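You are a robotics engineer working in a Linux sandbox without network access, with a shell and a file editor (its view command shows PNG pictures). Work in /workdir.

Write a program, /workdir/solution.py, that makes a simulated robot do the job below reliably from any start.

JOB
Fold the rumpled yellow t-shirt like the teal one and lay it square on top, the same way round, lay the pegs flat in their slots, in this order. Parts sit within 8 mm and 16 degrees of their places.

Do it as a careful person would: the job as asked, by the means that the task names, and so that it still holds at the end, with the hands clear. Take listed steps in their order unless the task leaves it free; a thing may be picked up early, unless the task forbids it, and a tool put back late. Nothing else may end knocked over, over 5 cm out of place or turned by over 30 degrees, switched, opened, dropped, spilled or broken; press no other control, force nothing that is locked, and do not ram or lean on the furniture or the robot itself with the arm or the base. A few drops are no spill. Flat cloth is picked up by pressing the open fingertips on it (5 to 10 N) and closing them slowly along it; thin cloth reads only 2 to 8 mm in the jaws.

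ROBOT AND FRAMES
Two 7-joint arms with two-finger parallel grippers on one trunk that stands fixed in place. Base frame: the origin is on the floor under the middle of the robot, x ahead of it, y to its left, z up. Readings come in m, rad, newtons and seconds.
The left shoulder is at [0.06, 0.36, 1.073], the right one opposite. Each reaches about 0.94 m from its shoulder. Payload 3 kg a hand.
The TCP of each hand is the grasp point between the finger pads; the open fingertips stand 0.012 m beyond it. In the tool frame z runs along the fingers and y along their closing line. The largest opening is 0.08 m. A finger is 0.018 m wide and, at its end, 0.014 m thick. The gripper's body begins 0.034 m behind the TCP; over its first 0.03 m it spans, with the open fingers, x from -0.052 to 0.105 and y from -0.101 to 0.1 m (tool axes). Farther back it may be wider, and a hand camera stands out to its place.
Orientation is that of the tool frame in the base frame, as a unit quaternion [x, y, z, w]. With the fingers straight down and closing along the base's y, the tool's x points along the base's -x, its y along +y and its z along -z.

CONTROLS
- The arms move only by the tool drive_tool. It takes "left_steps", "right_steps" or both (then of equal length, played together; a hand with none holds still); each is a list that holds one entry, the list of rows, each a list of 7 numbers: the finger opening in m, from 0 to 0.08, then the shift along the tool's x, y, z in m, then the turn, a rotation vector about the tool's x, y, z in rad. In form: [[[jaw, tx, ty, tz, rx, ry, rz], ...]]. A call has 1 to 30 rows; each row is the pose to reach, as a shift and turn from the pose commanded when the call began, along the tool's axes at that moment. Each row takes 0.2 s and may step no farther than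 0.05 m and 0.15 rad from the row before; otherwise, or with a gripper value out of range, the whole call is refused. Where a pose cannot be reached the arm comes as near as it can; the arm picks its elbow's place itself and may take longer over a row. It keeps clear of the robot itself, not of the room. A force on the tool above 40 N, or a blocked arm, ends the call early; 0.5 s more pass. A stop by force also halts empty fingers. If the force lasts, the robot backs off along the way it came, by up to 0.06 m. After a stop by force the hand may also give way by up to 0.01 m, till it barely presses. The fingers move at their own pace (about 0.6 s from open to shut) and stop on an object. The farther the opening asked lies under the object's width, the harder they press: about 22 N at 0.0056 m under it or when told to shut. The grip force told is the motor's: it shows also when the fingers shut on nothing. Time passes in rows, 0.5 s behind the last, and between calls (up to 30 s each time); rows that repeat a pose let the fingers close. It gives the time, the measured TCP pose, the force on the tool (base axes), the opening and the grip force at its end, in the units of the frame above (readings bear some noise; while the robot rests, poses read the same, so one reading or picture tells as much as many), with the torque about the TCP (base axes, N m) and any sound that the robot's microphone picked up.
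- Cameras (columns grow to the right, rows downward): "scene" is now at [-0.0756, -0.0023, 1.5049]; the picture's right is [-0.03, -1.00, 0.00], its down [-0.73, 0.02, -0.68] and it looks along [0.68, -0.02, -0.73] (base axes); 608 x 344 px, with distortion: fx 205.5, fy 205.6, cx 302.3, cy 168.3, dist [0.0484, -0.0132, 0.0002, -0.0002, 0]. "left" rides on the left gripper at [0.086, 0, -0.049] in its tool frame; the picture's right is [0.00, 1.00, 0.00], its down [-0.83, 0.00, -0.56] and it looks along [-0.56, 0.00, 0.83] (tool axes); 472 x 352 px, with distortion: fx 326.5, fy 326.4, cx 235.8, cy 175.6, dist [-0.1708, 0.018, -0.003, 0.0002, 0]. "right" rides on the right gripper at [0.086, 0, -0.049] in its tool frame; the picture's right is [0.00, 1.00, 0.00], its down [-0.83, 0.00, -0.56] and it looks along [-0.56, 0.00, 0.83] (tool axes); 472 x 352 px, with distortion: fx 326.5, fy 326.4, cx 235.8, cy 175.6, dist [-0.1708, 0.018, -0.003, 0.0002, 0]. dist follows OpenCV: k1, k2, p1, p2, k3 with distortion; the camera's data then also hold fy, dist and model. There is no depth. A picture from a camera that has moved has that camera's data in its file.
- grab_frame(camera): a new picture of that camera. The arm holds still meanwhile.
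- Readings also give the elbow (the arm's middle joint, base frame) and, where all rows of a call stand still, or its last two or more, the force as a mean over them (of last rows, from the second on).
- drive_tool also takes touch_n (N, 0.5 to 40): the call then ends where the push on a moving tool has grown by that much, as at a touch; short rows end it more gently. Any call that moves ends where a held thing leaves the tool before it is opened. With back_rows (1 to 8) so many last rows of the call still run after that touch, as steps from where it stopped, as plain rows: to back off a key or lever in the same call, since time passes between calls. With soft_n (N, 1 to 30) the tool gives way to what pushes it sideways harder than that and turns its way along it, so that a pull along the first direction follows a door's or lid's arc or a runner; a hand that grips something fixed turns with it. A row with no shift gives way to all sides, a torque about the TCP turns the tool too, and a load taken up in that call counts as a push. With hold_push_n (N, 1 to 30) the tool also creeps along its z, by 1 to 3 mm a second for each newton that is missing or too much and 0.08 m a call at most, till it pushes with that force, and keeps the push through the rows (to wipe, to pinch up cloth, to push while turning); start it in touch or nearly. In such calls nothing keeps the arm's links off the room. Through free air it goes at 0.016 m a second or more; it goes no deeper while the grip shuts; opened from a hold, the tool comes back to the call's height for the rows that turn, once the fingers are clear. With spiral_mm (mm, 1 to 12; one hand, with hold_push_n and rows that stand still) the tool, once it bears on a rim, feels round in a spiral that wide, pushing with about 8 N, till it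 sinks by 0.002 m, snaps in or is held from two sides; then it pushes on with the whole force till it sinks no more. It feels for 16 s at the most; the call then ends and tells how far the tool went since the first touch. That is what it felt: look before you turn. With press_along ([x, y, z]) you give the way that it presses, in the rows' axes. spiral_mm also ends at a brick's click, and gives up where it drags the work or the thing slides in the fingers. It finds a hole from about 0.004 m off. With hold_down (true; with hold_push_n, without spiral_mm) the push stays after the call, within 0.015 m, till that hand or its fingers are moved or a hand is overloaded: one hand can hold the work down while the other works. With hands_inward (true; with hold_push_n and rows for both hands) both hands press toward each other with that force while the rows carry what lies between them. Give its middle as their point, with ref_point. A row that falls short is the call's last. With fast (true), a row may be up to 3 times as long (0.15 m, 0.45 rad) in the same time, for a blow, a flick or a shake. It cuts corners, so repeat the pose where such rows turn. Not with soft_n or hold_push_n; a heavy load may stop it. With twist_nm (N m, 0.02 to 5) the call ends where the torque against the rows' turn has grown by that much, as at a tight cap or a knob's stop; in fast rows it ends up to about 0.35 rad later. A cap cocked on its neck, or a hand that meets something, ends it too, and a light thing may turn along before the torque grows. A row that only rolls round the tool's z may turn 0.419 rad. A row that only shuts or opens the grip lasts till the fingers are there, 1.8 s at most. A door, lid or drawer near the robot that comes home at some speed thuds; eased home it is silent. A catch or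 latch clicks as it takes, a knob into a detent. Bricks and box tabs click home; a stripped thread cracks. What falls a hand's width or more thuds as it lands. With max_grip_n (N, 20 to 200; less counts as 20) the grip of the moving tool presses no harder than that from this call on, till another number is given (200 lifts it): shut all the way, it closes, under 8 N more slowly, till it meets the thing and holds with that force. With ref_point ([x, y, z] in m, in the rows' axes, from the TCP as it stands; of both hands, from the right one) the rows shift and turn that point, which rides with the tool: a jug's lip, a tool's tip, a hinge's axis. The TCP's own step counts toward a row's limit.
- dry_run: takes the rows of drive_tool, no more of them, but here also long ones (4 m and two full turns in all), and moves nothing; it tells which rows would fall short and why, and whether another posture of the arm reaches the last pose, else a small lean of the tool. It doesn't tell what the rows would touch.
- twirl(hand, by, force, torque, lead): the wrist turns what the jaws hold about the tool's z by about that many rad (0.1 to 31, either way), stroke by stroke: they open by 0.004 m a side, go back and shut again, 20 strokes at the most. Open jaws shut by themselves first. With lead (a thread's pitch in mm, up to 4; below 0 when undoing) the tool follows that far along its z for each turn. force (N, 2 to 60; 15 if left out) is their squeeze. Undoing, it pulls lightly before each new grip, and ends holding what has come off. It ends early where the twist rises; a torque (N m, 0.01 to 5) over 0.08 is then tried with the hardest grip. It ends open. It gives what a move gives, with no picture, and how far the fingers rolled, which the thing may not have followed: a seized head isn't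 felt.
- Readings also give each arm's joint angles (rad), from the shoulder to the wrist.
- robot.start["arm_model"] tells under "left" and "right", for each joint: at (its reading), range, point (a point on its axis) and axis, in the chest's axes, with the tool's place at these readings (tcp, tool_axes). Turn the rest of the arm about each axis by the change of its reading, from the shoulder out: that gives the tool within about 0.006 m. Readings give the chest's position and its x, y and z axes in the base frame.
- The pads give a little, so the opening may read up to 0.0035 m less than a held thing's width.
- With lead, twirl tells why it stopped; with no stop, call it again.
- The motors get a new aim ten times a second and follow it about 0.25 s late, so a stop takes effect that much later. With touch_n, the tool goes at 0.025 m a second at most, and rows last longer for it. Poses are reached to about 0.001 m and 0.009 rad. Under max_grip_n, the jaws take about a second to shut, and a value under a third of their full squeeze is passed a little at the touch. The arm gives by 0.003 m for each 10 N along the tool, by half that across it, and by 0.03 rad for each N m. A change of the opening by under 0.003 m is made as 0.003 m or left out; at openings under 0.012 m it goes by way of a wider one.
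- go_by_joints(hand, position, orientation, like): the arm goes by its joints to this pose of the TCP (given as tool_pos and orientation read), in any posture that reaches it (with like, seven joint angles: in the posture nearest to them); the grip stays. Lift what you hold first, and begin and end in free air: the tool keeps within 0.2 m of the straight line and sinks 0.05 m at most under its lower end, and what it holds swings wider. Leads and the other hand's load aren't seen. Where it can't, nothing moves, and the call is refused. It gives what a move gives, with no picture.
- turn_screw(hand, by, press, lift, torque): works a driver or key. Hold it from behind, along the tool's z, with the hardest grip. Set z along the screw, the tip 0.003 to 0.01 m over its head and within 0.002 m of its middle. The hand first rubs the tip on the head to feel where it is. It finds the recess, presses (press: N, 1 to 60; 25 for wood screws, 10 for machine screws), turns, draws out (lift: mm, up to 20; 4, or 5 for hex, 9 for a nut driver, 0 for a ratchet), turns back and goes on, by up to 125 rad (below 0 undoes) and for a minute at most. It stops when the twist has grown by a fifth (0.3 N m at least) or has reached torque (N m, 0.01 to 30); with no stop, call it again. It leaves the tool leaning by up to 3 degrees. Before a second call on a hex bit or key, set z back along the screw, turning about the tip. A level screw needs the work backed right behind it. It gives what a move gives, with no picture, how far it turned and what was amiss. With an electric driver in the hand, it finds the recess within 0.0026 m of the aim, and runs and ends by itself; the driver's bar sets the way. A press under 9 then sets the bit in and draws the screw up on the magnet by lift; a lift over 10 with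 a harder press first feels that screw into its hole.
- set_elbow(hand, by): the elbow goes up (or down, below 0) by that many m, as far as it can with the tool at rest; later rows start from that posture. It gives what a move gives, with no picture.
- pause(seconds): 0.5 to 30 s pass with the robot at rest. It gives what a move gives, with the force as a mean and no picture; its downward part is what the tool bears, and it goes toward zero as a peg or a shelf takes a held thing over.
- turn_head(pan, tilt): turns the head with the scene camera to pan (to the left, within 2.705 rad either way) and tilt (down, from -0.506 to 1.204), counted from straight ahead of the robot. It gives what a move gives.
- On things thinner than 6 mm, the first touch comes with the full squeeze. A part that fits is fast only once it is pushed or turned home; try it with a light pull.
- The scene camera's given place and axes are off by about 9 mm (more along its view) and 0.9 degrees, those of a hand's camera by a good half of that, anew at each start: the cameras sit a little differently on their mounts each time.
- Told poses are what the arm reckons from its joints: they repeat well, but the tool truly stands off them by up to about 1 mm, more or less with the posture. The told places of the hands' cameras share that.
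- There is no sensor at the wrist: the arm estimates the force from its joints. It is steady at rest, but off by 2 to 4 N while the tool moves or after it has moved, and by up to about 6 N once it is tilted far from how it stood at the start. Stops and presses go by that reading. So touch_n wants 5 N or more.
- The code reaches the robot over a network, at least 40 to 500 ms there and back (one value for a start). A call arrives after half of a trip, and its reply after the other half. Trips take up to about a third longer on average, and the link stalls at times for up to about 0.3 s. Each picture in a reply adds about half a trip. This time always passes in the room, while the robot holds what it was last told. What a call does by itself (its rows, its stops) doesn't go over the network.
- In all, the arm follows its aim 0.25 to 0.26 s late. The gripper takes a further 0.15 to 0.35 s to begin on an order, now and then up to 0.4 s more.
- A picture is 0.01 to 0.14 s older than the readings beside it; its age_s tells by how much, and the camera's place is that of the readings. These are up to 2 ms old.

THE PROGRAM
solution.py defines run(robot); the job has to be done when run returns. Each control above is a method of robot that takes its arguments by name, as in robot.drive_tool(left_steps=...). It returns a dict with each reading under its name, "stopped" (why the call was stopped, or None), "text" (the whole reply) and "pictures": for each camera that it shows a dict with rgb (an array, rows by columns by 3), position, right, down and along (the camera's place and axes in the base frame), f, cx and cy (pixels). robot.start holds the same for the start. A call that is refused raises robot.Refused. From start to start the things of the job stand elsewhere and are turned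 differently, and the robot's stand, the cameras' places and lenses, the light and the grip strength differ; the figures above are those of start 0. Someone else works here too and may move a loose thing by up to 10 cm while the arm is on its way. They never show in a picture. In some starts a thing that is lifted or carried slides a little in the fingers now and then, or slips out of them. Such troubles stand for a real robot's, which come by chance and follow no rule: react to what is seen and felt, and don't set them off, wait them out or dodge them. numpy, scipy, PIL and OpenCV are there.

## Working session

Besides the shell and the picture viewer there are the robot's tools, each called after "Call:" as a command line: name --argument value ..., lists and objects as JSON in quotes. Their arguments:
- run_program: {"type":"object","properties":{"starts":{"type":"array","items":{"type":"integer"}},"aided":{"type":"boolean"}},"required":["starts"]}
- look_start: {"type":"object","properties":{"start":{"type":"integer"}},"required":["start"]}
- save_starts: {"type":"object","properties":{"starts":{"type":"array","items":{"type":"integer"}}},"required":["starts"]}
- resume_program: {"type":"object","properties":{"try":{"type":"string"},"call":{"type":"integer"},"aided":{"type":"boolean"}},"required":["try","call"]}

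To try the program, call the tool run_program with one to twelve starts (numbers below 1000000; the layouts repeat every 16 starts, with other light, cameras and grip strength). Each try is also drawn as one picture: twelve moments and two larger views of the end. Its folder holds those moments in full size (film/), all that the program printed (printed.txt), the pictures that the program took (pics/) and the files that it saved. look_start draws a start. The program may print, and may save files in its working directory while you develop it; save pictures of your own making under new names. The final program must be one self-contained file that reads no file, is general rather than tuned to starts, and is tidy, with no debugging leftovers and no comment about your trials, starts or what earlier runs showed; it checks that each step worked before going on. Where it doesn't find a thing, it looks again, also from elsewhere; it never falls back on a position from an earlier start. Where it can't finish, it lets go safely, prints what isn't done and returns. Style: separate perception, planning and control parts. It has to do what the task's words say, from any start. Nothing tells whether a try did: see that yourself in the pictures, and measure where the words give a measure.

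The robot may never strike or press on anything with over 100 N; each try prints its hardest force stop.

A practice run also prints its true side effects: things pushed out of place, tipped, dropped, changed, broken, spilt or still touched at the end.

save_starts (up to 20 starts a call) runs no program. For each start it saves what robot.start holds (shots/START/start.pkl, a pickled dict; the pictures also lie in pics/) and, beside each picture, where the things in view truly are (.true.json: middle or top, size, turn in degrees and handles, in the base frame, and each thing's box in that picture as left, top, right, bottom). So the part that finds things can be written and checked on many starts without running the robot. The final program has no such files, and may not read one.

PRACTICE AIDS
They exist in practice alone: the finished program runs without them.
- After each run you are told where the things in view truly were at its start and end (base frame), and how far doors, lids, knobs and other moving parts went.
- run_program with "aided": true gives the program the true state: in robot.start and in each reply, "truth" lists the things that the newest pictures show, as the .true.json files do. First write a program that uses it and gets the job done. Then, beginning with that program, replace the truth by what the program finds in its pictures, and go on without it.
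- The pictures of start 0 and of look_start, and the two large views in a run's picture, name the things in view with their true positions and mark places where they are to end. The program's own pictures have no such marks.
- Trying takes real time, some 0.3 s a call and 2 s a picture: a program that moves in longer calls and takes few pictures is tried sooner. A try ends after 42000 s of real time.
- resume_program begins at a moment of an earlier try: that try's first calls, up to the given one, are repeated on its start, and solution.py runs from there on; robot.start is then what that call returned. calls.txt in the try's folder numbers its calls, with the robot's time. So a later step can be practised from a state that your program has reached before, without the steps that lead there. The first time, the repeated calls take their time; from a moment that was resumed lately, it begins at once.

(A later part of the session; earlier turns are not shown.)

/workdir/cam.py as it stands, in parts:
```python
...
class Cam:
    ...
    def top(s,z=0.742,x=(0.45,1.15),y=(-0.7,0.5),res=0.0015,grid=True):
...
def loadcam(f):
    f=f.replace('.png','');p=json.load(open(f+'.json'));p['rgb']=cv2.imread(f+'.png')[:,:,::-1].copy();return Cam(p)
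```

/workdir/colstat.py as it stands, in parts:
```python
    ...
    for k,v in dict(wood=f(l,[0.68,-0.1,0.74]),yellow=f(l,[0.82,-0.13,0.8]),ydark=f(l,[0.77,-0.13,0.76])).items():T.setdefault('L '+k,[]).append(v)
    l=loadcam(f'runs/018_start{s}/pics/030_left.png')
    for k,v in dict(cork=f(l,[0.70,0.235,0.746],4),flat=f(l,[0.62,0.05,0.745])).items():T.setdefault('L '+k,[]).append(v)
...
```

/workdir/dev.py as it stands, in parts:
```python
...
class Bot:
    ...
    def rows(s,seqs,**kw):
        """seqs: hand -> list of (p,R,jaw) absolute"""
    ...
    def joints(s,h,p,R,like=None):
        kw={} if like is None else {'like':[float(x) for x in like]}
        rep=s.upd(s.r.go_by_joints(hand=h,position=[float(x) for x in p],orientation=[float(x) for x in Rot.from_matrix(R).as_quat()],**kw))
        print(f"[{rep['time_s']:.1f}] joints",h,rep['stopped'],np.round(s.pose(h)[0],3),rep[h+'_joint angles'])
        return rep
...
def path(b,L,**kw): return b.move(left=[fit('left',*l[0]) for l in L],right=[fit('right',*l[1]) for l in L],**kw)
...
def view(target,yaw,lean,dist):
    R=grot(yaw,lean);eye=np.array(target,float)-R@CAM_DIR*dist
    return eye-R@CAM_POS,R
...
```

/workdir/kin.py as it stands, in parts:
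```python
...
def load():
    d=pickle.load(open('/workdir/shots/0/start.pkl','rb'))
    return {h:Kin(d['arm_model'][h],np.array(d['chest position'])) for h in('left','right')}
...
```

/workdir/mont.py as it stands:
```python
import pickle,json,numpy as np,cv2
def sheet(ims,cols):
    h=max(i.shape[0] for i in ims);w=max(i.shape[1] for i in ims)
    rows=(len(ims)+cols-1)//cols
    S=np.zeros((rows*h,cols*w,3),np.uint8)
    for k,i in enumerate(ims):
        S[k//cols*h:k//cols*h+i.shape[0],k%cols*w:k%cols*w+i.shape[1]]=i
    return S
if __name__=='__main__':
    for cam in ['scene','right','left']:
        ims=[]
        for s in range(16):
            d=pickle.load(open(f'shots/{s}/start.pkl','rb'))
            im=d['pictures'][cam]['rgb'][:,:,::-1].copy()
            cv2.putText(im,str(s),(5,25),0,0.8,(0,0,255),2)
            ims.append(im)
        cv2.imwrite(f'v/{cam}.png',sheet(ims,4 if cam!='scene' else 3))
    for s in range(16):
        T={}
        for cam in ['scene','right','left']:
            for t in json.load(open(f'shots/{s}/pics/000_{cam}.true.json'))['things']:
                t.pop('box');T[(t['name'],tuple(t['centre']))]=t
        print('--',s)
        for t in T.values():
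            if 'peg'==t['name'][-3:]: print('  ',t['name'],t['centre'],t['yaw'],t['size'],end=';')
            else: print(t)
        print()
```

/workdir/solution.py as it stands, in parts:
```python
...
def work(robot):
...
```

View /workdir/v/a.png

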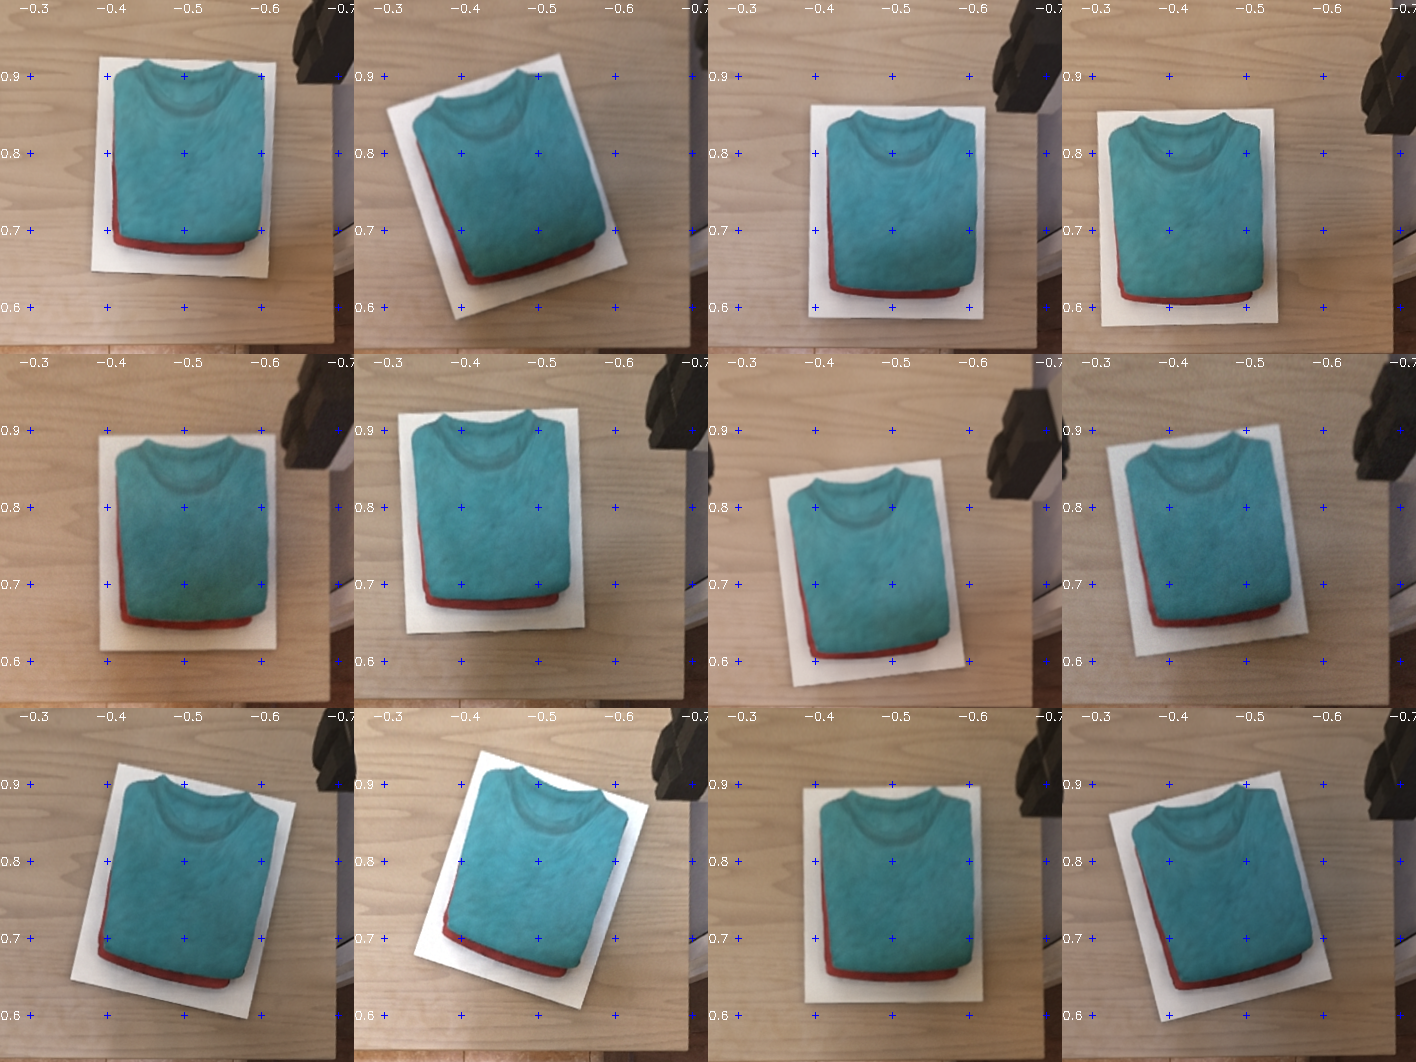

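```bash
cd /workdir; sed -i "s#l=loadcam(f'runs/018_start{s}/pics/030_left.png')#l=loadcam(sorted(glob.glob(f'runs/018_start{s}/pics/*_left.png'))[4])#" colstat.py; python3 colstat.py; python3 - <<'EOF'
import cv2,glob,numpy as np,re,sys
sys.path.insert(0,'/workdir')
from cam import *
from mont import sheet
ims=[]
for s in range(12):
    im=loadcam(sorted(glob.glob(f'/workdir/runs/018_start{s}/pics/*_left.png'))[4]).top(z=0.746,x=(0.50,1.0),y=(-0.15,0.3),res=0.0014)
    ims.append(im)
cv2.imwrite('/workdir/v/a.png',sheet(ims,4))
EOF
for s in 1 3 11; do grep "^{'name': 'yellow" runs/018_start$s/log.txt | sed 's/.*own_corners//' ; done
```

```text
R wood     [1.2000e-01 8.0000e-02 1.3764e+02] [2.1000e-01 1.8000e-01 1.9032e+02]
R teal     [ -0.68  -0.12 102.72] [-5.5000e-01 -4.0000e-02  1.5868e+02]
R board    [3.0000e-02 0.0000e+00 1.1822e+02] [2.0000e-01 2.1000e-01 2.2089e+02]
L wood     [7.000e-02 7.000e-02 8.884e+01] [  0.27   0.29 160.64]
L yellow   [1.1000e-01 7.4000e-01 1.5968e+02] [  0.26   0.89 207.36]
L ydark    [ 0.18  0.83 71.28] [  0.36   1.11 147.4 ]
L cork     [5.000e-02 3.000e-02 4.921e+01] [  0.84   0.19 176.33]
L flat     [  0.22   0.88 109.32] [  0.37   1.15 179.6 ]
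[array([-1.40e-01,  1.10e-01,  1.35e+02]), array([ -0.12,   0.19, 106.  ]), array([ 1.12,  0.22, 55.  ]), array([  0.21,   0.2 , 150.  ])]
[array([-2.1e-01, -1.0e-02,  1.5e+02]), array([-1.60e-01,  8.00e-02,  1.01e+02]), array([ 8.9e-01, -3.0e-02,  7.4e+01]), array([1.60e-01, 1.20e-01, 1.56e+02])]
': [[0.574, 0.086, 0.75], [0.587, -0.229, 0.751], [0.861, -0.295, 0.741], [0.877, 0.158, 0.752]], 'lies_open': 0.74, 'neck': [0.777, -0.052, 0.742]}
': [[0.86, -0.011, 0.742], [0.551, -0.021, 0.742], [0.531, 0.024, 0.653], [0.909, 0.037, 0.742]], 'lies_open': 0.52, 'neck': [0.687, -0.069, 0.742]}
': [[0.573, 0.091, 0.748], [0.581, -0.225, 0.751], [0.872, -0.294, 0.741], [0.882, 0.158, 0.749]], 'lies_open': 0.74, 'neck': [0.779, -0.055, 0.742]}
': [[0.841, -0.009, 0.741], [0.557, -0.002, 0.742], [0.537, 0.03, 0.652], [0.902, 0.048, 0.741]], 'lies_open': 0.5, 'neck': [0.682, -0.047, 0.742]}
': [[0.574, 0.088, 0.749], [0.587, -0.227, 0.751], [0.873, -0.283, 0.75], [0.881, 0.161, 0.754]], 'lies_open': 0.74, 'neck': [0.784, -0.052, 0.742]}
': [[0.859, -0.007, 0.742], [0.55, -0.009, 0.741], [0.537, 0.033, 0.66], [0.9, 0.017, 0.744]], 'lies_open': 0.5, 'neck': [0.691, -0.066, 0.742]}Traceback (most recent call last):
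  File "/workdir/colstat.py", line 18, in <module>
    l=loadcam(f'runs/009_start{s}/pics/026_left.png');im=l.rgb.astype(float)+4
  File "/workdir/cam.py", line 32, in loadcam
    f=f.replace('.png','');p=json.load(open(f+'.json'));p['rgb']=cv2.imread(f+'.png')[:,:,::-1].copy();return Cam(p)
                                       ~~~~^^^^^^^^^^^
FileNotFoundError: [Errno 2] No such file or directory: 'runs/009_start3/pics/026_left.json'
```

View /workdir/v/a.png

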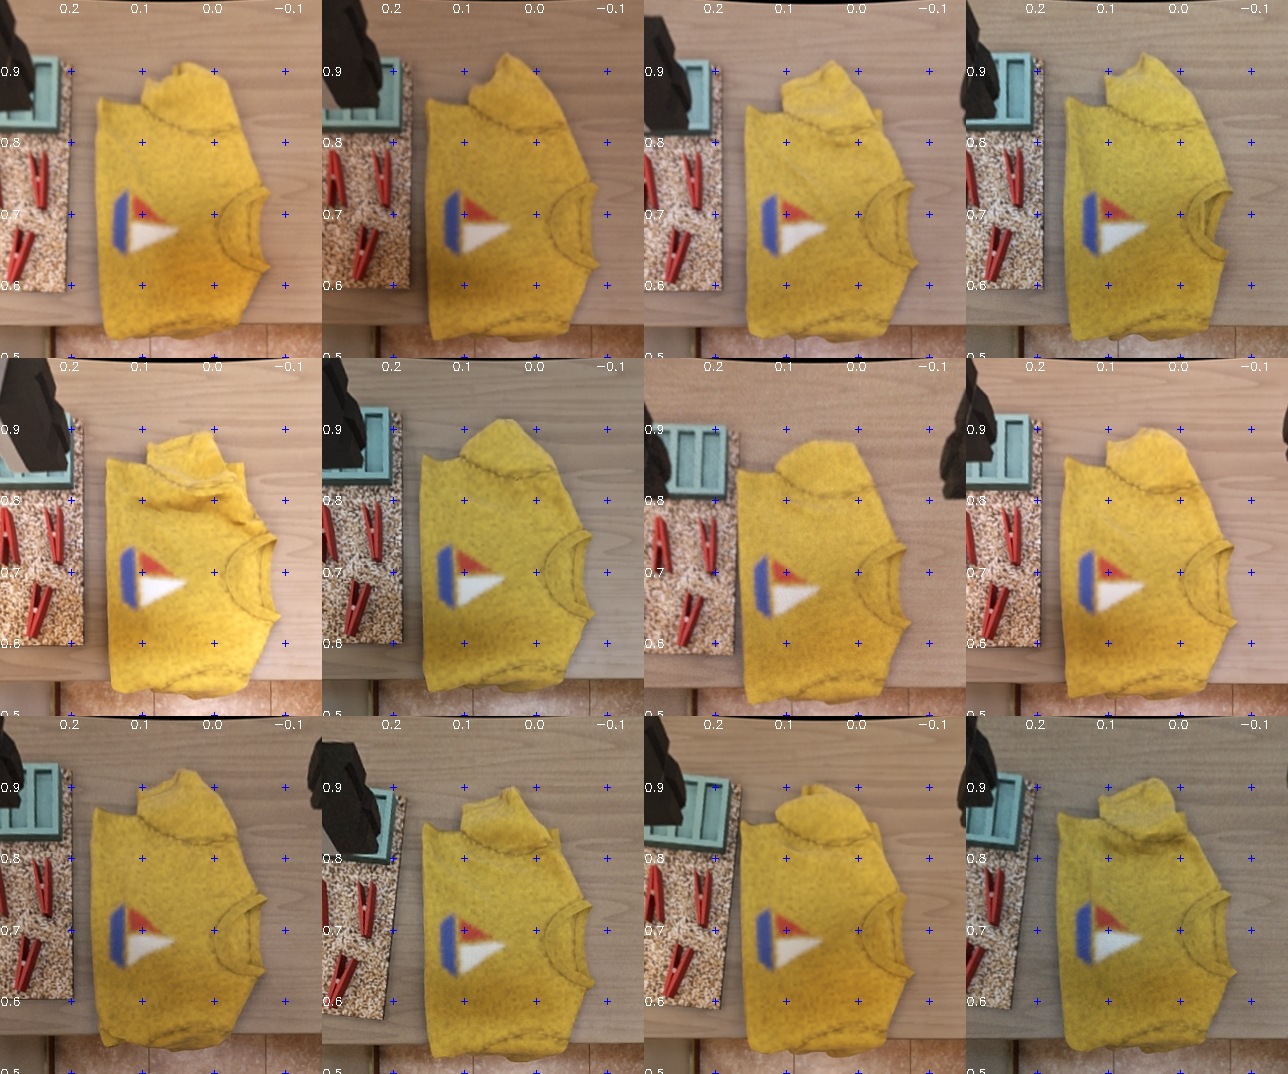

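```bash
mkdir -p /workdir/src; cd /workdir
cat > build.sh <<'EOF'
#!/bin/bash
cd /workdir; python3 - <<'PY'
import glob
open('job.py','w').write('\n\n'.join(open(f).read() for f in sorted(glob.glob('src/*.py'))))
PY
EOF
chmod +x build.sh
cat > src/1_head.py <<'EOF'
"""Fold the yellow t-shirt onto the teal one, then lay the pegs in their slots.

The shirt is spread by its sleeves, folded in half, taken up along the line of
one side fold and laid on the pile so that both sides fold under. That needs
both hands, so the pile's board is slid within their reach and back again.

Lengths are in metres and angles in degrees, in the base frame.
"""
from collections import namedtuple

import cv2
import numpy as np
from scipy.ndimage import binary_fill_holes, map_coordinates
from scipy.optimize import least_squares
from scipy.spatial.transform import Rotation

# The robot.
HANDS = ("left", "right")
SHOULDER = {"left": np.array([0.06, 0.36, 1.073]), "right": np.array([0.06, -0.36, 1.073])}
WRIST_BACK, WRIST_ASIDE, ARM_REACH = 0.207, 0.088, 0.70
CAMERA_PLACE, CAMERA_AXIS = np.array([0.086, 0.0, -0.049]), np.array([-0.56, 0.0, 0.83])
TIP_LENGTH, FINGER_WIDTH, WIDE = 0.012, 0.018, 0.08
UP = np.array([0.0, 0.0, 1.0])

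# The table, and the heights and sizes (length, width) of the things on it.
TABLE_Z, TABLE_EDGE_X = 0.74, 0.55
CLOTH_Z, BOARD_Z, MAT_Z, HOLDER_Z, PILE_Z = 0.745, 0.746, 0.746, 0.761, 0.788
SHIRT_SIZE, COLLAR_WIDTH = (0.425, 0.32), 0.11
BOARD_SIZE = (0.28, 0.23)
HOLDER_SIZE, SLOT_SIZE = (0.094, 0.176), (0.077, 0.0235)
SLOTS, SLOT_PITCH, SLOT_DEPTH = 5, 0.034, 0.007
PEG_LENGTH, PEG_HEIGHT = 0.074, 0.016


class Trouble(Exception):
    """A step did not work."""


def unit(angle):
    return np.array([np.cos(np.radians(angle)), np.sin(np.radians(angle))])


def heading(vector):
    return np.degrees(np.arctan2(vector[1], vector[0]))


def wrap(angle, period=360):
    return (angle + period / 2) % period - period / 2


def distance(a, b):
    return np.linalg.norm(np.asarray(a) - b, axis=-1)


class Spot(namedtuple("Spot", "xy yaw")):
    """A place on the table with a direction ahead."""

    def axes(self):
        return np.array([unit(self.yaw), unit(self.yaw + 90)])

    def at(self, ahead, left=0.0):
        return self.xy + np.array([ahead, left]) @ self.axes()

    def local(self, xy):
        return (xy - self.xy) @ self.axes().T
EOF
cat > src/2_perception.py <<'EOF'
# ---------------------------------------------------------------- perception

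class View:
    """A picture with its camera; mount corrects the camera's told place and axes."""

    def __init__(self, picture, mount=np.zeros(6)):
        axes = Rotation.from_matrix([picture[k] for k in ("right", "down", "along")]).as_matrix()
        self.rgb = picture["rgb"]
        self.place = np.array(picture["position"]) + mount[:3] @ axes
        self.axes = Rotation.from_rotvec(mount[3:]).as_matrix() @ axes
        self.lens = np.array([[picture["f"], 0, picture["cx"]],
                              [0, picture.get("fy", picture["f"]), picture["cy"]], [0, 0, 1.0]])
        self.dist = np.array(picture.get("dist", np.zeros(5)), float)

    def pixels(self, xy, z):
        """Where points show in the picture; far outside of it for those out of view."""
        seen = (np.insert(xy, 2, z, axis=-1) - self.place) @ self.axes.T
        x, y = np.moveaxis(seen[..., :2] / np.maximum(seen[..., 2:], 1e-3), -1, 0)
        k1, k2, p1, p2, k3 = self.dist
        r2 = x * x + y * y
        gain = 1 + r2 * (k1 + r2 * (k2 + r2 * k3))
        bent = np.stack([x * gain + 2 * p1 * x * y + p2 * (r2 + 2 * x * x),
                         y * gain + 2 * p2 * x * y + p1 * (r2 + 2 * y * y)], -1)
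        return np.where(r2[..., None] < 1.6, bent * self.lens.diagonal()[:2] + self.lens[:2, 2], -99)

    def points(self, pixels, z):
        """Where the rays through these pixels come down to the height z."""
        flat = cv2.undistortPoints(np.reshape(pixels, (-1, 1, 2)), self.lens, self.dist)[:, 0]
        rays = np.insert(flat, 2, 1, axis=1) @ self.axes
        return self.place[:2] + rays[:, :2] * (z - self.place[2]) / rays[:, 2:]


class Chart:
    """A view redrawn to scale on the level plane at height z; rows run along x."""

    def __init__(self, view, z, middle, radius, grain=0.001):
        self.grain, self.corner = grain, np.asarray(middle, float) - radius
        steps = np.arange(int(2 * radius / grain)) * grain
        self.xy = self.corner + np.stack(np.meshgrid(steps, steps, indexing="ij"), -1)
        pixels = view.pixels(self.xy, z).astype(np.float32)
        self.seen = np.all((pixels > 1) & (pixels < np.array(view.rgb.shape[1::-1]) - 2), -1)
        self.rgb = cv2.remap(view.rgb.astype(np.float32), pixels, None, cv2.INTER_LINEAR)
        red, green, blue = cv2.split(np.log(cv2.GaussianBlur(self.rgb, (0, 0), 1.0) + 6))
        self.redness, self.yellowness, self.green, self.blue = red - green, green - blue, green, blue

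    def yellow(self):
        return self.seen & (self.yellowness > 0.46) & (self.yellowness - self.redness > 0.25)

    def red(self):
        return self.seen & (self.redness > 0.55) & (self.redness - self.yellowness > 0.4)

    def teal(self, limit):
        return self.seen & (self.redness < limit)

    def sample(self, layer, xy):
        cells = np.moveaxis((xy - self.corner) / self.grain, -1, 0)
        return map_coordinates(layer.astype(np.float32), cells, order=1)

    def disc(self, size):
        return cv2.getStructuringElement(cv2.MORPH_ELLIPSE, (int(size / self.grain) | 1,) * 2)

    def blobs(self, mask, least_area, thinnest):
        """The patches of a mask with their holes filled, the largest first."""
        mask = cv2.morphologyEx(binary_fill_holes(mask).astype(np.uint8), cv2.MORPH_OPEN,
                                self.disc(thinnest))
        _, labels, stats, _ = cv2.connectedComponentsWithStats(mask)
        areas = stats[1:, cv2.CC_STAT_AREA] * self.grain ** 2
        return [labels == k + 1 for k in np.argsort(-areas) if areas[k] >= least_area]

    def outline(self, blob):
        rings, _ = cv2.findContours(blob.astype(np.uint8), cv2.RETR_EXTERNAL, cv2.CHAIN_APPROX_NONE)
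        return self.corner + max(rings, key=len)[:, 0, ::-1] * self.grain

    def tips(self, blob, radius, most):
        """The outline's corners, with the direction into the blob at each.

        At a corner the blob fills no more than the share most of a disc.
        """
        disc = self.disc(2 * radius).astype(np.float32)
        line = self.outline(blob)
        filled = self.sample(cv2.filter2D(blob.astype(np.float32), -1, disc / disc.sum()), line)
        cells, tips = self.xy[blob], []
        for k in np.argsort(filled)[:np.sum(filled < most)]:
            around = line[k] + radius * np.array([unit(a) for a in range(0, 360, 45)])
            in_view = self.sample(self.seen, around).min() > 0.5
            if in_view and all(distance(line[k], tip.xy) > 1.5 * radius for tip in tips):
                inside = cells[distance(cells, line[k]) < 1.5 * radius].mean(0)
                tips.append(Spot(line[k], heading(inside - line[k])))
        return tips


def box_around(points, near_yaw=0.0):
    """The spot and size of the smallest rectangle round the points, turned nearest to near_yaw."""
    middle, _, turn = cv2.minAreaRect(points.astype(np.float32))
    spot = Spot(np.array(middle, float), near_yaw + wrap(turn - near_yaw, 90))
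    return spot, np.ptp(spot.local(points), axis=0)


def rim(size, left=0.0):
    """Points along a rectangle's sides and the outward direction at each."""
    points, normals = [], []
    for normal in np.array([[1, 0], [-1, 0], [0, 1], [0, -1]]):
        along = np.abs(normal[::-1])
        half = along @ size / 2 - 0.002
        for t in np.linspace(-half, half, int(half / 0.001)):
            points.append(normal * np.array(size) / 2 + t * along + [0, left])
            normals.append(normal)
    return np.array(points), np.array(normals, float)


def fit_edges(chart, layer, usable, points, normals, guess, reach, contrast):
    """Shift and turn a model's edges to where the layer falls off along their normals.

    Returns the spot and the share of the usable edges that show there.
    """
    usable, layer = usable.astype(np.float32), layer.astype(np.float32)
    lever = np.abs(points).max()

    def shown(spot, across):
        ends = [spot.xy + (points + side * across * normals) @ spot.axes() for side in (-1, 1)]
        weight = chart.sample(usable, ends[0]) * chart.sample(usable, ends[1])
        fall = chart.sample(layer, ends[0]) - chart.sample(layer, ends[1])
        return weight @ np.tanh(np.maximum(fall, 0) / contrast) / max(weight.sum(), len(points) / 8)

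    best, step = guess, reach / 3
    while step > chart.grain / 8:
        moves = np.arange(-3, 4) * step if best is guess else np.arange(-1, 2) * step
        spots = [Spot(best.xy + [dx, dy], best.yaw + np.degrees(turn / lever))
                 for dx in moves for dy in moves for turn in moves]
        best = max(spots, key=lambda spot: shown(spot, max(step, 1.5 * chart.grain)))
        step *= 0.7
    return best, shown(best, 2 * chart.grain)


def match_cork(charts, reach):
    """For each chart after the first: patches of cork in the first, and their places in it."""
    first, size, margin = charts[0], 10, int(reach / charts[0].grain)
    greys = [chart.rgb.mean(2) for chart in charts]
    greys = [grey - cv2.GaussianBlur(grey, (0, 0), 5) for grey in greys]
    grainy = cv2.blur(np.abs(greys[0]), (7, 7))
    cork = first.seen & (grainy > 0.4 * np.percentile(grainy[first.seen], 95))
    cork &= cv2.dilate((first.red() | first.teal(-0.05)).astype(np.uint8), first.disc(0.004)) == 0
    cells = range(size + margin, len(cork) - size - margin, 12)
    spots = [(i, j) for i in cells for j in cells
             if cork[i - size:i + size + 1, j - size:j + size + 1].mean() > 0.9]
    matches = []
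    for grey in greys[1:]:
        pairs = []
        for i, j in spots:
            patch, area = (image[i - r:i + r + 1, j - r:j + r + 1]
                           for image, r in ((greys[0], size), (grey, size + margin)))
            score = cv2.matchTemplate(area, patch, cv2.TM_CCOEFF_NORMED)
            a, b = np.unravel_index(score.argmax(), score.shape)
            if score[a, b] > 0.7 and 0 < min(a, b) and max(a, b) < 2 * margin:
                peak = [k + (s[2] - s[0]) / (4 * s[1] - 2 * s[0] - 2 * s[2] + 1e-9)
                        for k, s in ((a, score[a - 1:a + 2, b]), (b, score[a, b - 1:b + 2]))]
                pairs.append([first.xy[i, j], first.xy[i, j] + (np.array(peak) - margin) * first.grain])
        matches.append(np.reshape(pairs, (-1, 2, 2)))
    return matches


def find_mount(pictures, mat_xy):
    """The correction of a hand camera that makes its pictures of the cork mat agree, or None."""
    mount = np.zeros(6)
    for reach in (0.03, 0.004):
        views = [View(picture, mount) for picture in pictures]
        matches = match_cork([Chart(view, MAT_Z, mat_xy, 0.21) for view in views], reach)
        pairs = [(k, views[0].pixels(m[:, 0], MAT_Z), views[k].pixels(m[:, 1], MAT_Z))
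                 for k, m in enumerate(matches, 1) if len(m) >= 10]
        if len(pairs) < 3:
            return None

        def misfit(trial):
            tried = [View(picture, trial) for picture in pictures]
            gaps = [tried[0].points(a, MAT_Z) - tried[k].points(b, MAT_Z) for k, a, b in pairs]
            return np.r_[np.concatenate(gaps).ravel() / 0.0005, trial / np.repeat([0.005, 0.01], 3)]

        mount = least_squares(misfit, mount, loss="soft_l1", x_scale=0.005).x
    return mount if np.median(np.abs(misfit(mount))) < 1.5 else None


def yellow_blob(view, z=CLOTH_Z, middle=(0.76, -0.05), radius=0.38):
    """The chart of a view and the shirt in it, or None for the shirt."""
    chart = Chart(view, z, middle, radius)
    closed = cv2.morphologyEx(chart.yellow().astype(np.uint8), cv2.MORPH_CLOSE, chart.disc(0.003))
    blobs = chart.blobs(closed, 0.0005, 0.003)
    return chart, blobs[0] if blobs else None


def find_heap(view):
    """The middle of the shirt, however it lies."""
    chart, blob = yellow_blob(view)
    return None if blob is None else chart.xy[blob].mean(0)


def find_sleeves(view):
    """The corners of cloth that stick out farthest to the left and to the right."""
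    chart, blob = yellow_blob(view)
    tips = [] if blob is None else sorted(chart.tips(blob, 0.015, 0.36), key=lambda tip: tip.xy[1])
    if len(tips) < 2 or distance(tips[0].xy, tips[-1].xy) < 0.17:
        return None
    return {"left": tips[-1], "right": tips[0]}


def corner_is_there(view, tip):
    """Whether a close view still shows this corner of cloth."""
    chart, blob = yellow_blob(view, middle=tip.xy, radius=0.06)
    return blob is not None and any(distance(other.xy, tip.xy) < 0.016
                                    for other in chart.tips(blob, 0.012, 0.42))


def straight_edge(line, across, span):
    """The outline's outermost edge in the direction across, within span along it.

    Returns a spot on it that faces outwards, and how far the edge strays from straight.
    """
    frame = Spot(np.zeros(2), across)
    out, along = frame.local(line).T
    marks = [t for t in np.arange(*sorted(span), 0.005) if np.any(np.abs(along - t) < 0.003)]
    if len(marks) < 8:
        return frame, np.inf
    edge = np.array([out[np.abs(along - t) < 0.003].max() for t in marks])
    slope, offset = np.polyfit(marks, edge, 1)
    stray = np.percentile(np.abs(edge - np.polyval([slope, offset], marks)), 90)
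    middle = np.mean(span)
    return Spot(frame.at(offset + slope * middle, middle), across - np.degrees(np.arctan(slope))), stray


def print_middle(chart, blob):
    """The middle of the blue part of the print on the shirt's front, or None."""
    blue = chart.blobs(blob & (chart.yellowness < -0.1), 0.0004, 0.005)
    return chart.xy[blue[0]].mean(0) if blue else None


def solid(chart, blob):
    """A blob with its bays filled where the print runs out to its edge."""
    printed = chart.seen & ((chart.yellowness < -0.1) | chart.red())
    near = cv2.dilate(blob.astype(np.uint8), chart.disc(0.01)) > 0
    hull = cv2.fillConvexPoly(np.zeros(blob.shape, np.uint8),
                              cv2.convexHull(cv2.findNonZero(blob.astype(np.uint8))), 1) > 0
    return binary_fill_holes(blob | (printed & hull)), near


def find_hem(view):
    """The middle of the hem, facing the collar, if the shirt lies open and face up."""
    chart, blob = yellow_blob(view)
    if blob is None:
        return None
    line = chart.outline(blob)
    near = line[:, 0].min()
    sides = [straight_edge(line, 90, (-near - 0.04, -near - 0.18)),
             straight_edge(line, -90, (near + 0.04, near + 0.18))]
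    (left, _), (right, _) = sides
    hem, stray = straight_edge(line, 180, (-left.xy[1] + 0.03, -right.xy[1] - 0.03))
    width = distance(left.xy, right.xy)
    square = all(abs(wrap(side.yaw - hem.yaw + 90, 180)) < 8 and off < 0.008 for side, off in sides)
    if not square or stray > 0.008 or abs(width - SHIRT_SIZE[1]) > 0.025:
        return None
    hem = Spot(hem.xy, wrap(hem.yaw + 180))
    hem = Spot(hem.at(0, hem.local((left.xy + right.xy) / 2)[1]), hem.yaw)
    front = print_middle(chart, chart.sample(np.ones(blob.shape), chart.xy) *
                         (np.abs(hem.local(chart.xy) - [0.2, 0]).max(-1) < 0.13) > 0)
    return None if front is None else hem


HalfFold = namedtuple("HalfFold", "edge length")


def find_half_fold(view):
    """The shirt folded in half with its collar to the right, or None.

    edge is the point of the fold in line with the neck, facing the collar, and
    length runs from there to the collar's points.
    """
    chart, blob = yellow_blob(view)
    front = None if blob is None else print_middle(chart, blob)
    if front is None:
        return None
    fold, stray = straight_edge(chart.outline(blob), 90, (-front[0] - 0.11, -front[0] + 0.09))
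    fold = Spot(fold.xy, fold.yaw - 180)
    tips = np.reshape([fold.local(tip.xy) for tip in chart.tips(blob, 0.012, 0.42)], (-1, 2))
    middle = fold.local(front)[1]
    collar = [min(tips, key=lambda tip: distance(tip, [0.225, middle + side * COLLAR_WIDTH / 2]),
                  default=np.zeros(2)) for side in (-1, 1)]
    length, neck = np.mean(collar, axis=0)
    if stray > 0.008 or abs(distance(*collar) - COLLAR_WIDTH) > 0.025 or not 0.2 < length < 0.255:
        return None
    return HalfFold(Spot(fold.at(0, (neck + middle) / 2), fold.yaw), length)


def find_board(view, middle):
    """The board under the pile, whichever shirt lies on top."""
    chart = Chart(view, BOARD_Z, middle, 0.33, 0.0015)
    pile = chart.blobs(chart.teal(-0.25) | chart.yellow(), 0.02, 0.01)
    pile = [blob for blob in pile if chart.xy[blob].mean(0)[1] < middle[1] + 0.18]
    if not pile:
        return None
    guess, _ = box_around(chart.xy[pile[0]])
    lift = (PILE_Z - BOARD_Z) / (view.place[2] - BOARD_Z)
    guess = Spot(guess.xy + (view.place[:2] - guess.xy) * lift, guess.yaw)
    covered = cv2.dilate((pile[0] | chart.red()).astype(np.uint8), chart.disc(0.003)) > 0
    board, shown = fit_edges(chart, chart.blue, chart.seen & ~covered, *rim(BOARD_SIZE),
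                             guess, 0.024, 0.15)
    return board if shown > 0.5 else None


Garment = namedtuple("Garment", "spot size outline")


def find_teal(view, middle):
    """The teal shirt, facing its collar."""
    chart = Chart(view, PILE_Z - 0.008, middle, 0.25)
    blobs = chart.blobs(chart.teal(-0.2), 0.025, 0.004)
    if not blobs:
        return None
    line = chart.outline(blobs[0])
    spot, size = box_around(line)
    if size[0] < size[1]:
        spot, size = Spot(spot.xy, spot.yaw + 90), size[::-1]
    ahead, left = spot.local(line).T
    neck = ahead[np.abs(left) < 0.02]
    if size[0] / 2 - neck.max() < size[0] / 2 + neck.min():
        spot = Spot(spot.xy, wrap(spot.yaw + 180))
    return Garment(spot, size, line)


def find_holder(view, guess=None):
    """The peg holder, facing along its slots; guess is where it was seen last."""
    reach = 0.003
    if guess is None:
        chart = Chart(view, HOLDER_Z, (0.78, 0.28), 0.3)
        for blob in chart.blobs(cv2.blur(chart.teal(0.0).astype(np.float32), (5, 5)) > 0.5, 0.008, 0.004):
            spot, size = box_around(chart.xy[blob])
            if size[0] > size[1]:
                spot, size = Spot(spot.xy, wrap(spot.yaw + 90, 180)), size[::-1]
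            if np.abs(size - HOLDER_SIZE).max() < 0.025:
                guess, reach = spot, 0.009
    if guess is None:
        return None
    chart = Chart(view, HOLDER_Z, guess.xy, 0.11, 0.0004)
    rims = [rim(SLOT_SIZE, left) for left in slot_offsets()]
    points, normals = (np.concatenate(part) for part in zip(*rims))
    pegs = cv2.dilate(chart.red().astype(np.uint8), chart.disc(0.002)) > 0
    holder, shown = fit_edges(chart, chart.green, chart.seen & ~pegs, points, -normals,
                              guess, reach, 0.5)
    return holder if shown > 0.25 else None


def slot_offsets():
    return (np.arange(SLOTS) - (SLOTS - 1) / 2) * SLOT_PITCH


def find_pegs(view, middle, radius, floor=MAT_Z):
    """The pegs that lie wholly in view on a floor of that height."""
    chart = Chart(view, floor + PEG_HEIGHT, middle, radius, max(0.0004, radius / 400))
    joined = cv2.morphologyEx(chart.red().astype(np.uint8), cv2.MORPH_CLOSE, chart.disc(0.004))
    pegs = []
    for blob in chart.blobs(joined, 0.0005, 0.0015):
        cells = chart.xy[blob]
        if chart.sample(chart.seen, cells + (cells - cells.mean(0)) * 0.05).min() < 1:
            continue
        axis = np.linalg.eigh(np.cov(cells.T))[1][:, 1]
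        peg = Spot(cells.mean(0), wrap(heading(axis), 180))
        pegs.append(peg)
    return pegs
EOF
./build.sh; cat > tp_common.py <<'EOF'
import sys,glob,json,re,time,cv2,numpy as np
sys.path.insert(0,'/workdir')
from job import *
from mont import sheet
def pic(f):
    f=f.replace('.png','');p=json.load(open(f+'.json'));p['rgb']=cv2.imread(f+'.png')[:,:,::-1].copy();return p
def pics(run,s,cam): return [f for f in sorted(glob.glob(f'/workdir/runs/{run:03d}_start{s}/pics/*_{cam}.png')) if '/000_' not in f]
def truth(s):
    out={}
    for f in glob.glob(f'/workdir/shots/{s%16}/pics/*.true.json'):
        for t in json.load(open(f)): out[(t['name'],tuple(t['centre']))]=t
    return list(out.values())
def show(chart,marks=(),lines=(),scale=1):
    im=np.clip(chart.rgb,0,255).astype(np.uint8)[:,:,::-1].copy()
    im=cv2.resize(im,None,fx=scale,fy=scale,interpolation=cv2.INTER_CUBIC)
    px=lambda p:tuple(int(round(v)) for v in ((np.array(p)-chart.corner)/chart.grain+.5)[::-1]*scale-.5)
    for l in lines:
        for p in l: cv2.circle(im,px(p),0,(255,0,0))
    for m in marks: cv2.drawMarker(im,px(m),(0,0,255),0,9)
    return im[::-1,::-1].copy()
np.set_printoptions(precision=4,suppress=True,linewidth=200)
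EOF
cat > tp_cal.py <<'EOF'
from tp_common import *
for s in (0,2,3):
    fs=pics(9,s,'left');T=truth(s);mat=[t for t in T if t['name'].startswith('cork')][0];ho=[t for t in T if t['name'].startswith('peg h')][0]
    t=time.time();m=find_mount([pic(f) for f in fs[:4]],mat['centre'][:2]);print(s,'mount',m[:3]*1000,np.degrees(m[3:]),round(time.time()-t,1),'s')
    for mm in (np.zeros(6),m):
        for f in fs[:6]:
            t=time.time();h=find_holder(View(pic(f),mm));print('  ',f[-12:-9],None if h is None else (np.round((h.xy-ho['centre'][:2])*1000,1),round(h.yaw-ho['yaw']-90,2)),round(time.time()-t,1),end='')
        print()
EOF
python3 tp_cal.py
```

```text
Traceback (most recent call last):
  File "/workdir/tp_cal.py", line 3, in <module>
    fs=pics(9,s,'left');T=truth(s);mat=[t for t in T if t['name'].startswith('cork')][0];ho=[t for t in T if t['name'].startswith('peg h')][0]
                          ~~~~~^^^
  File "/workdir/tp_common.py", line 11, in truth
    for t in json.load(open(f)): out[(t['name'],tuple(t['centre']))]=t
                                      ~^^^^^^^^
TypeError: string indices must be integers, not 'str'
```

```bash
cd /workdir; head -c 700 shots/0/pics/000_scene.true.json; ls shots/0/pics
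```

```text
{"time_s": 0.0, "things": [{"name": "yellow t-shirt", "centre": [0.821, -0.126, 0.772], "corners": [[0.868, -0.244, 0.748], [0.92, -0.17, 0.742], [0.75, -0.026, 0.743], [0.72, -0.075, 0.744]], "top_z": 0.851, "own_corners": [[0.742, -0.13, 0.741], [0.814, -0.122, 0.741], [0.87, -0.224, 0.741], [0.766, -0.049, 0.741]], "lies_open": 0.21, "neck": [0.905, -0.148, 0.745], "box": [306, 140, 338, 156]}, {"name": "peg holder", "centre": [0.862, 0.3, 0.753], "size": [0.176, 0.094, 0.015], "yaw": -92.0, "tilt": 0, "foot_top_z": [0.746, 0.761], "box": [231, 134, 266, 146]}, {"name": "red peg", "centre": [0.747, 0.37, 0.754], "size": [0.074, 0.021, 0.016], "yaw": -8.0, "tilt": 0, "foot_top_z": [0.746, 000_left.json
000_left.png
000_left.true.json
000_right.json
000_right.png
000_right.true.json
000_scene.json
000_scene.png
000_scene.true.json
```

```bash
cd /workdir; sed -i "s/for t in json.load(open(f)): /for t in json.load(open(f))['things']: /" tp_common.py; python3 tp_cal.py
```

```text
0 mount [5.498  0.4334 6.539 ] [ 0.1516  0.8631 -1.2323] 0.5 s
   003 (array([0.7, 0.9]), np.float64(0.34)) 0.3   006 (array([ 1.8, -0.3]), np.float64(0.37)) 0.3   008 (array([-0.1, -0.4]), np.float64(0.35)) 0.3   011 (array([0.8, 2.2]), np.float64(0.15)) 0.3   024 (array([0.3, 0.8]), np.float64(0.26)) 0.3   026 (array([ 0.2, -0.3]), np.float64(0.41)) 0.3
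   003 (array([-0.1, -1.5]), np.float64(-0.98)) 0.3   006 (array([-0.1, -1.4]), np.float64(-1.01)) 0.3   008 (array([ 0. , -2.5]), np.float64(-1.27)) 0.3   011 (array([-0.6, -1.3]), np.float64(-1.15)) 0.3   024 (array([-0.5, -1.6]), np.float64(-1.02)) 0.3   026 (array([1.6, 2.4]), np.float64(-1.12)) 0.3
2 mount [-1.6239  7.3695 17.2796] [-1.0499 -0.3155  0.4586] 0.4 s
   003 (array([-1.3, -0.6]), np.float64(0.05)) 0.3   006 (array([-2.6, -2.1]), np.float64(0.4)) 0.3   008 (array([-5.1,  0.3]), np.float64(0.54)) 0.3   010 (array([-2.9,  1.7]), np.float64(0.31)) 0.3   023 (array([-4.5, -0.7]), np.float64(0.3)) 0.3   026 (array([-3.4, -2.1]), np.float64(0.21)) 0.3
   003 None 0.3   006 None 0.3   008 None 0.3   010 None 0.3   023 None 0.3   026 None 0.3
3 mount [0.2219 2.8165 4.8657] [-0.2335 -0.3697 -0.3412] 0.4 s
   003 (array([ 0.2, -3.2]), np.float64(-0.03)) 0.3   006 (array([ 3.3, -2.4]), np.float64(-0.09)) 0.3   009 (array([-1.7, -2.8]), np.float64(-0.38)) 0.3   011 (array([-1.9,  0.1]), np.float64(0.0)) 0.3   024 (array([ 0.2, -3.6]), np.float64(-0.02)) 0.3   027 (array([-3. , -0.8]), np.float64(-0.34)) 0.3
   003 (array([-0.6, -0.4]), np.float64(-0.45)) 0.3   006 (array([-0.5, -0.7]), np.float64(-0.48)) 0.3   009 (array([-1.4, -0.3]), np.float64(-0.42)) 0.3   011 (array([-0.4, -0.3]), np.float64(-0.41)) 0.3   024 (array([-0.3, -0.8]), np.float64(-0.49)) 0.3   027 (array([-0.5,  0.8]), np.float64(-0.52)) 0.3
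```

```bash
cd /workdir; cat > tp_cal2.py <<'EOF'
from tp_common import *
for s in (0,2,3):
    fs=pics(9,s,'left');T=truth(s);mat=[t for t in T if t['name'].startswith('cork')][0]
    P=[pic(f) for f in fs[:4]]
    views=[View(p) for p in P];ch=[Chart(v,MAT_Z,mat['centre'][:2],0.21) for v in views]
    M=match_cork(ch,0.03)
    for m in M:
        d=(m[:,1]-m[:,0])*1000;print(s,len(m),np.median(d,0),np.percentile(abs(d-np.median(d,0)),[50,90,100],axis=0).ravel())
    if s==2: cv2.imwrite('v/a.png',sheet([show(c,M[max(k-1,0)][:,min(k,1)]) for k,c in enumerate(ch)],4))
EOF
python3 tp_cal2.py
```

```text
0 124 [ 0.7826 -1.313 ] [0.0444 0.0487 0.1483 0.1064 0.3228 0.189 ]
0 123 [ 0.0072 -0.9551] [0.037  0.0893 0.088  0.2554 0.4171 0.6883]
0 123 [-0.1357  1.2112] [0.058  0.0485 0.1249 0.1731 0.1857 0.2538]
2 119 [-0.6138 -2.1195] [0.1995 0.1808 0.4875 0.4687 0.7321 0.7565]
2 117 [-1.836   0.4126] [0.2809 0.2211 0.6443 0.5116 1.0492 0.7154]
2 119 [-0.8527  2.0007] [0.1385 0.0911 0.4089 0.2592 0.7305 0.4444]
3 132 [ 2.5495 -0.2464] [0.1135 0.122  0.2527 0.2757 0.4136 0.498 ]
3 132 [-0.7167  0.4234] [0.0398 0.1861 0.1049 0.4916 0.2236 0.7463]
3 130 [-1.5553  2.4126] [0.1352 0.2946 0.2542 0.5673 0.5024 0.8057]
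```

View /workdir/v/a.png

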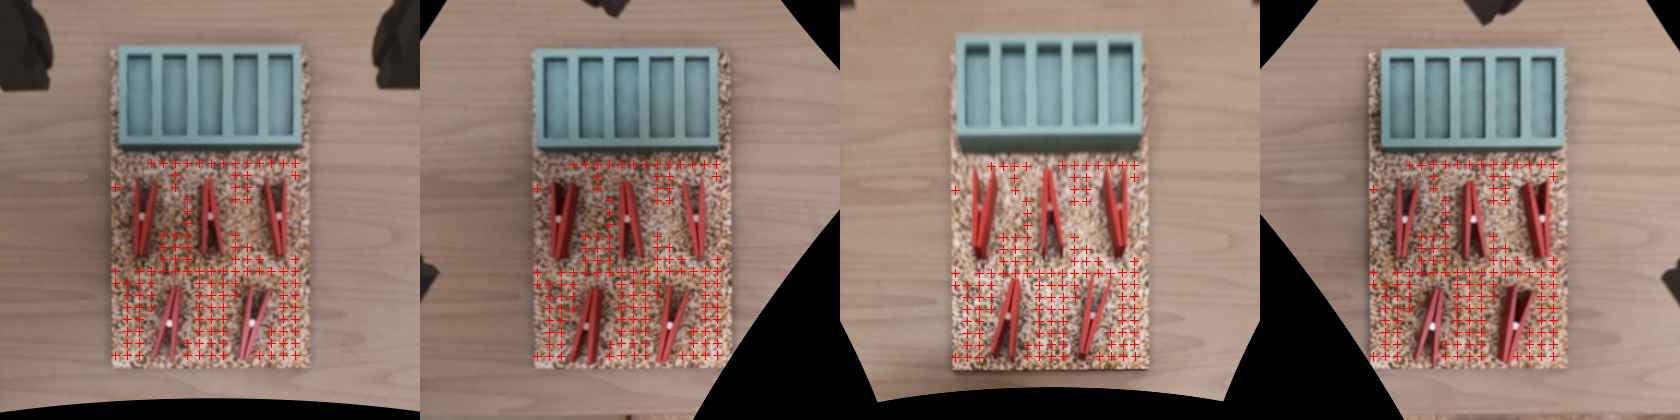

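```bash
cd /workdir; cat > tp_design.py <<'EOF'
from tp_common import *
import dev
rng=np.random.default_rng(0)
base=pic('runs/009_start0/pics/003_left.png')
C=np.array([[0,1,0],[-.829,0,-.559],[-.559,0,.829]])
def mk(target,yaw,lean,d):
    p,R=dev.view(np.r_[target,0.746],yaw,lean,d);A=C@R.T
    return dict(base,position=p+R@CAMERA_PLACE,right=A[0],down=A[1],along=A[2]),p
G=np.array([[x,y] for x in np.linspace(0.61,0.80,6) for y in np.linspace(0.21,0.38,6)])
sig=np.repeat([0.003,0.0055],3);nu=np.repeat([0.0004,0.0006],3)
def jac(P,pts):
    v=View(P);uv=v.pixels(pts,0.746);ok=(uv[:,0]>10)&(uv[:,0]<462)&(uv[:,1]>10)&(uv[:,1]<280)
    J=np.stack([(View(P,np.eye(6)[k]*1e-4).points(uv,0.746)-v.points(uv,0.746))/1e-4 for k in range(6)],-1)
    return J,ok
cands=[(dx,dy,yaw,lean,d) for yaw in(-45,0,45,90) for lean in(-15,10) for d,offs in((0.15,[(0,0)]),(0.36,[(0,0),(0,-0.12),(0.1,0),(-0.08,0)])) for dx,dy in offs]
Js={c:jac(mk((0.71+c[0],0.29+c[1]),*c[2:])[0],G) for c in cands}
tests=[jac(mk((0.7,0),0,-15,0.38)[0],np.array([[0.78,0.1],[0.62,-0.1]]))[0],jac(mk((0.7,0),0,10,0.12)[0],np.array([[0.7,0.]]))[0]]
def score(S):
    n=6+6*len(S)+2*len(G);rows=[]
    for i,c in enumerate(S):
        J,ok=Js[c]
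        for g in np.where(ok)[0]:
            r=np.zeros((2,n));r[:,:6]=J[g];r[:,6+6*i:12+6*i]=J[g];r[:,6+6*len(S)+2*g:8+6*len(S)+2*g]=-np.eye(2);rows.append(r/0.0002)
    A=np.concatenate(rows);Hm=A.T@A+np.diag(1/np.r_[sig,np.tile(nu,len(S)),np.ones(2*len(G))]**2)
    Cv=np.linalg.inv(Hm)[:6,:6]
    return [np.sqrt(np.mean([np.trace(j@Cv@j.T) for j in J]))*1000 for J in tests]
print('none',[np.sqrt(np.mean([np.trace(j@np.diag(sig**2)@j.T) for j in J]))*1000 for J in tests])
print('old',score([(0,0,0,-15,.36),(0,0,45,-15,.36),(0,0,0,10,.36),(0,0,-45,-15,.36)]))
for allow in((-45,0,45),(-45,0,45,90),(0,45,90)):
  S=[(0,0,0,-15,.36)]
  for k in range(5):
    if k==0:
        best=min(((a,b) for a in cands for b in cands if a<b and a[2] in allow and b[2] in allow),key=lambda c:sum(score(S+list(c))));S+=list(best);continue
    if k==1: continue
    S.append(min((c for c in cands if c[2] in allow and c not in S),key=lambda c:sum(score(S+[c]))));print(np.round(score(S),2),end=' ')
  print(S)
EOF
python3 tp_design.py
```

```text
none [np.float64(5.589941035222434), np.float64(5.261024420024918)]
old [np.float64(1.218801274645383), np.float64(0.7900289891260082)]
[0.6  0.59] [0.52 0.49] [0.48 0.44] [(0, 0, 0, -15, 0.36), (0, 0, -45, 10, 0.15), (0, 0, 45, 10, 0.15), (0, -0.12, 45, 10, 0.36), (0, -0.12, -45, 10, 0.36), (0, 0, 45, -15, 0.15)]
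[0.5  0.46] [0.43 0.42] [0.39 0.36] [(0, 0, 0, -15, 0.36), (0, 0, -45, 10, 0.15), (0, 0, 90, 10, 0.15), (0, -0.12, 90, 10, 0.36), (-0.08, 0, -45, -15, 0.36), (0, 0, 90, -15, 0.15)]
[0.53 0.53] [0.48 0.46] [0.44 0.41] [(0, 0, 0, -15, 0.36), (0, -0.12, 90, 10, 0.36), (0, 0, 90, 10, 0.15), (0, 0, 0, 10, 0.15), (0, 0, 90, -15, 0.15), (0, -0.12, 0, 10, 0.36)]
```

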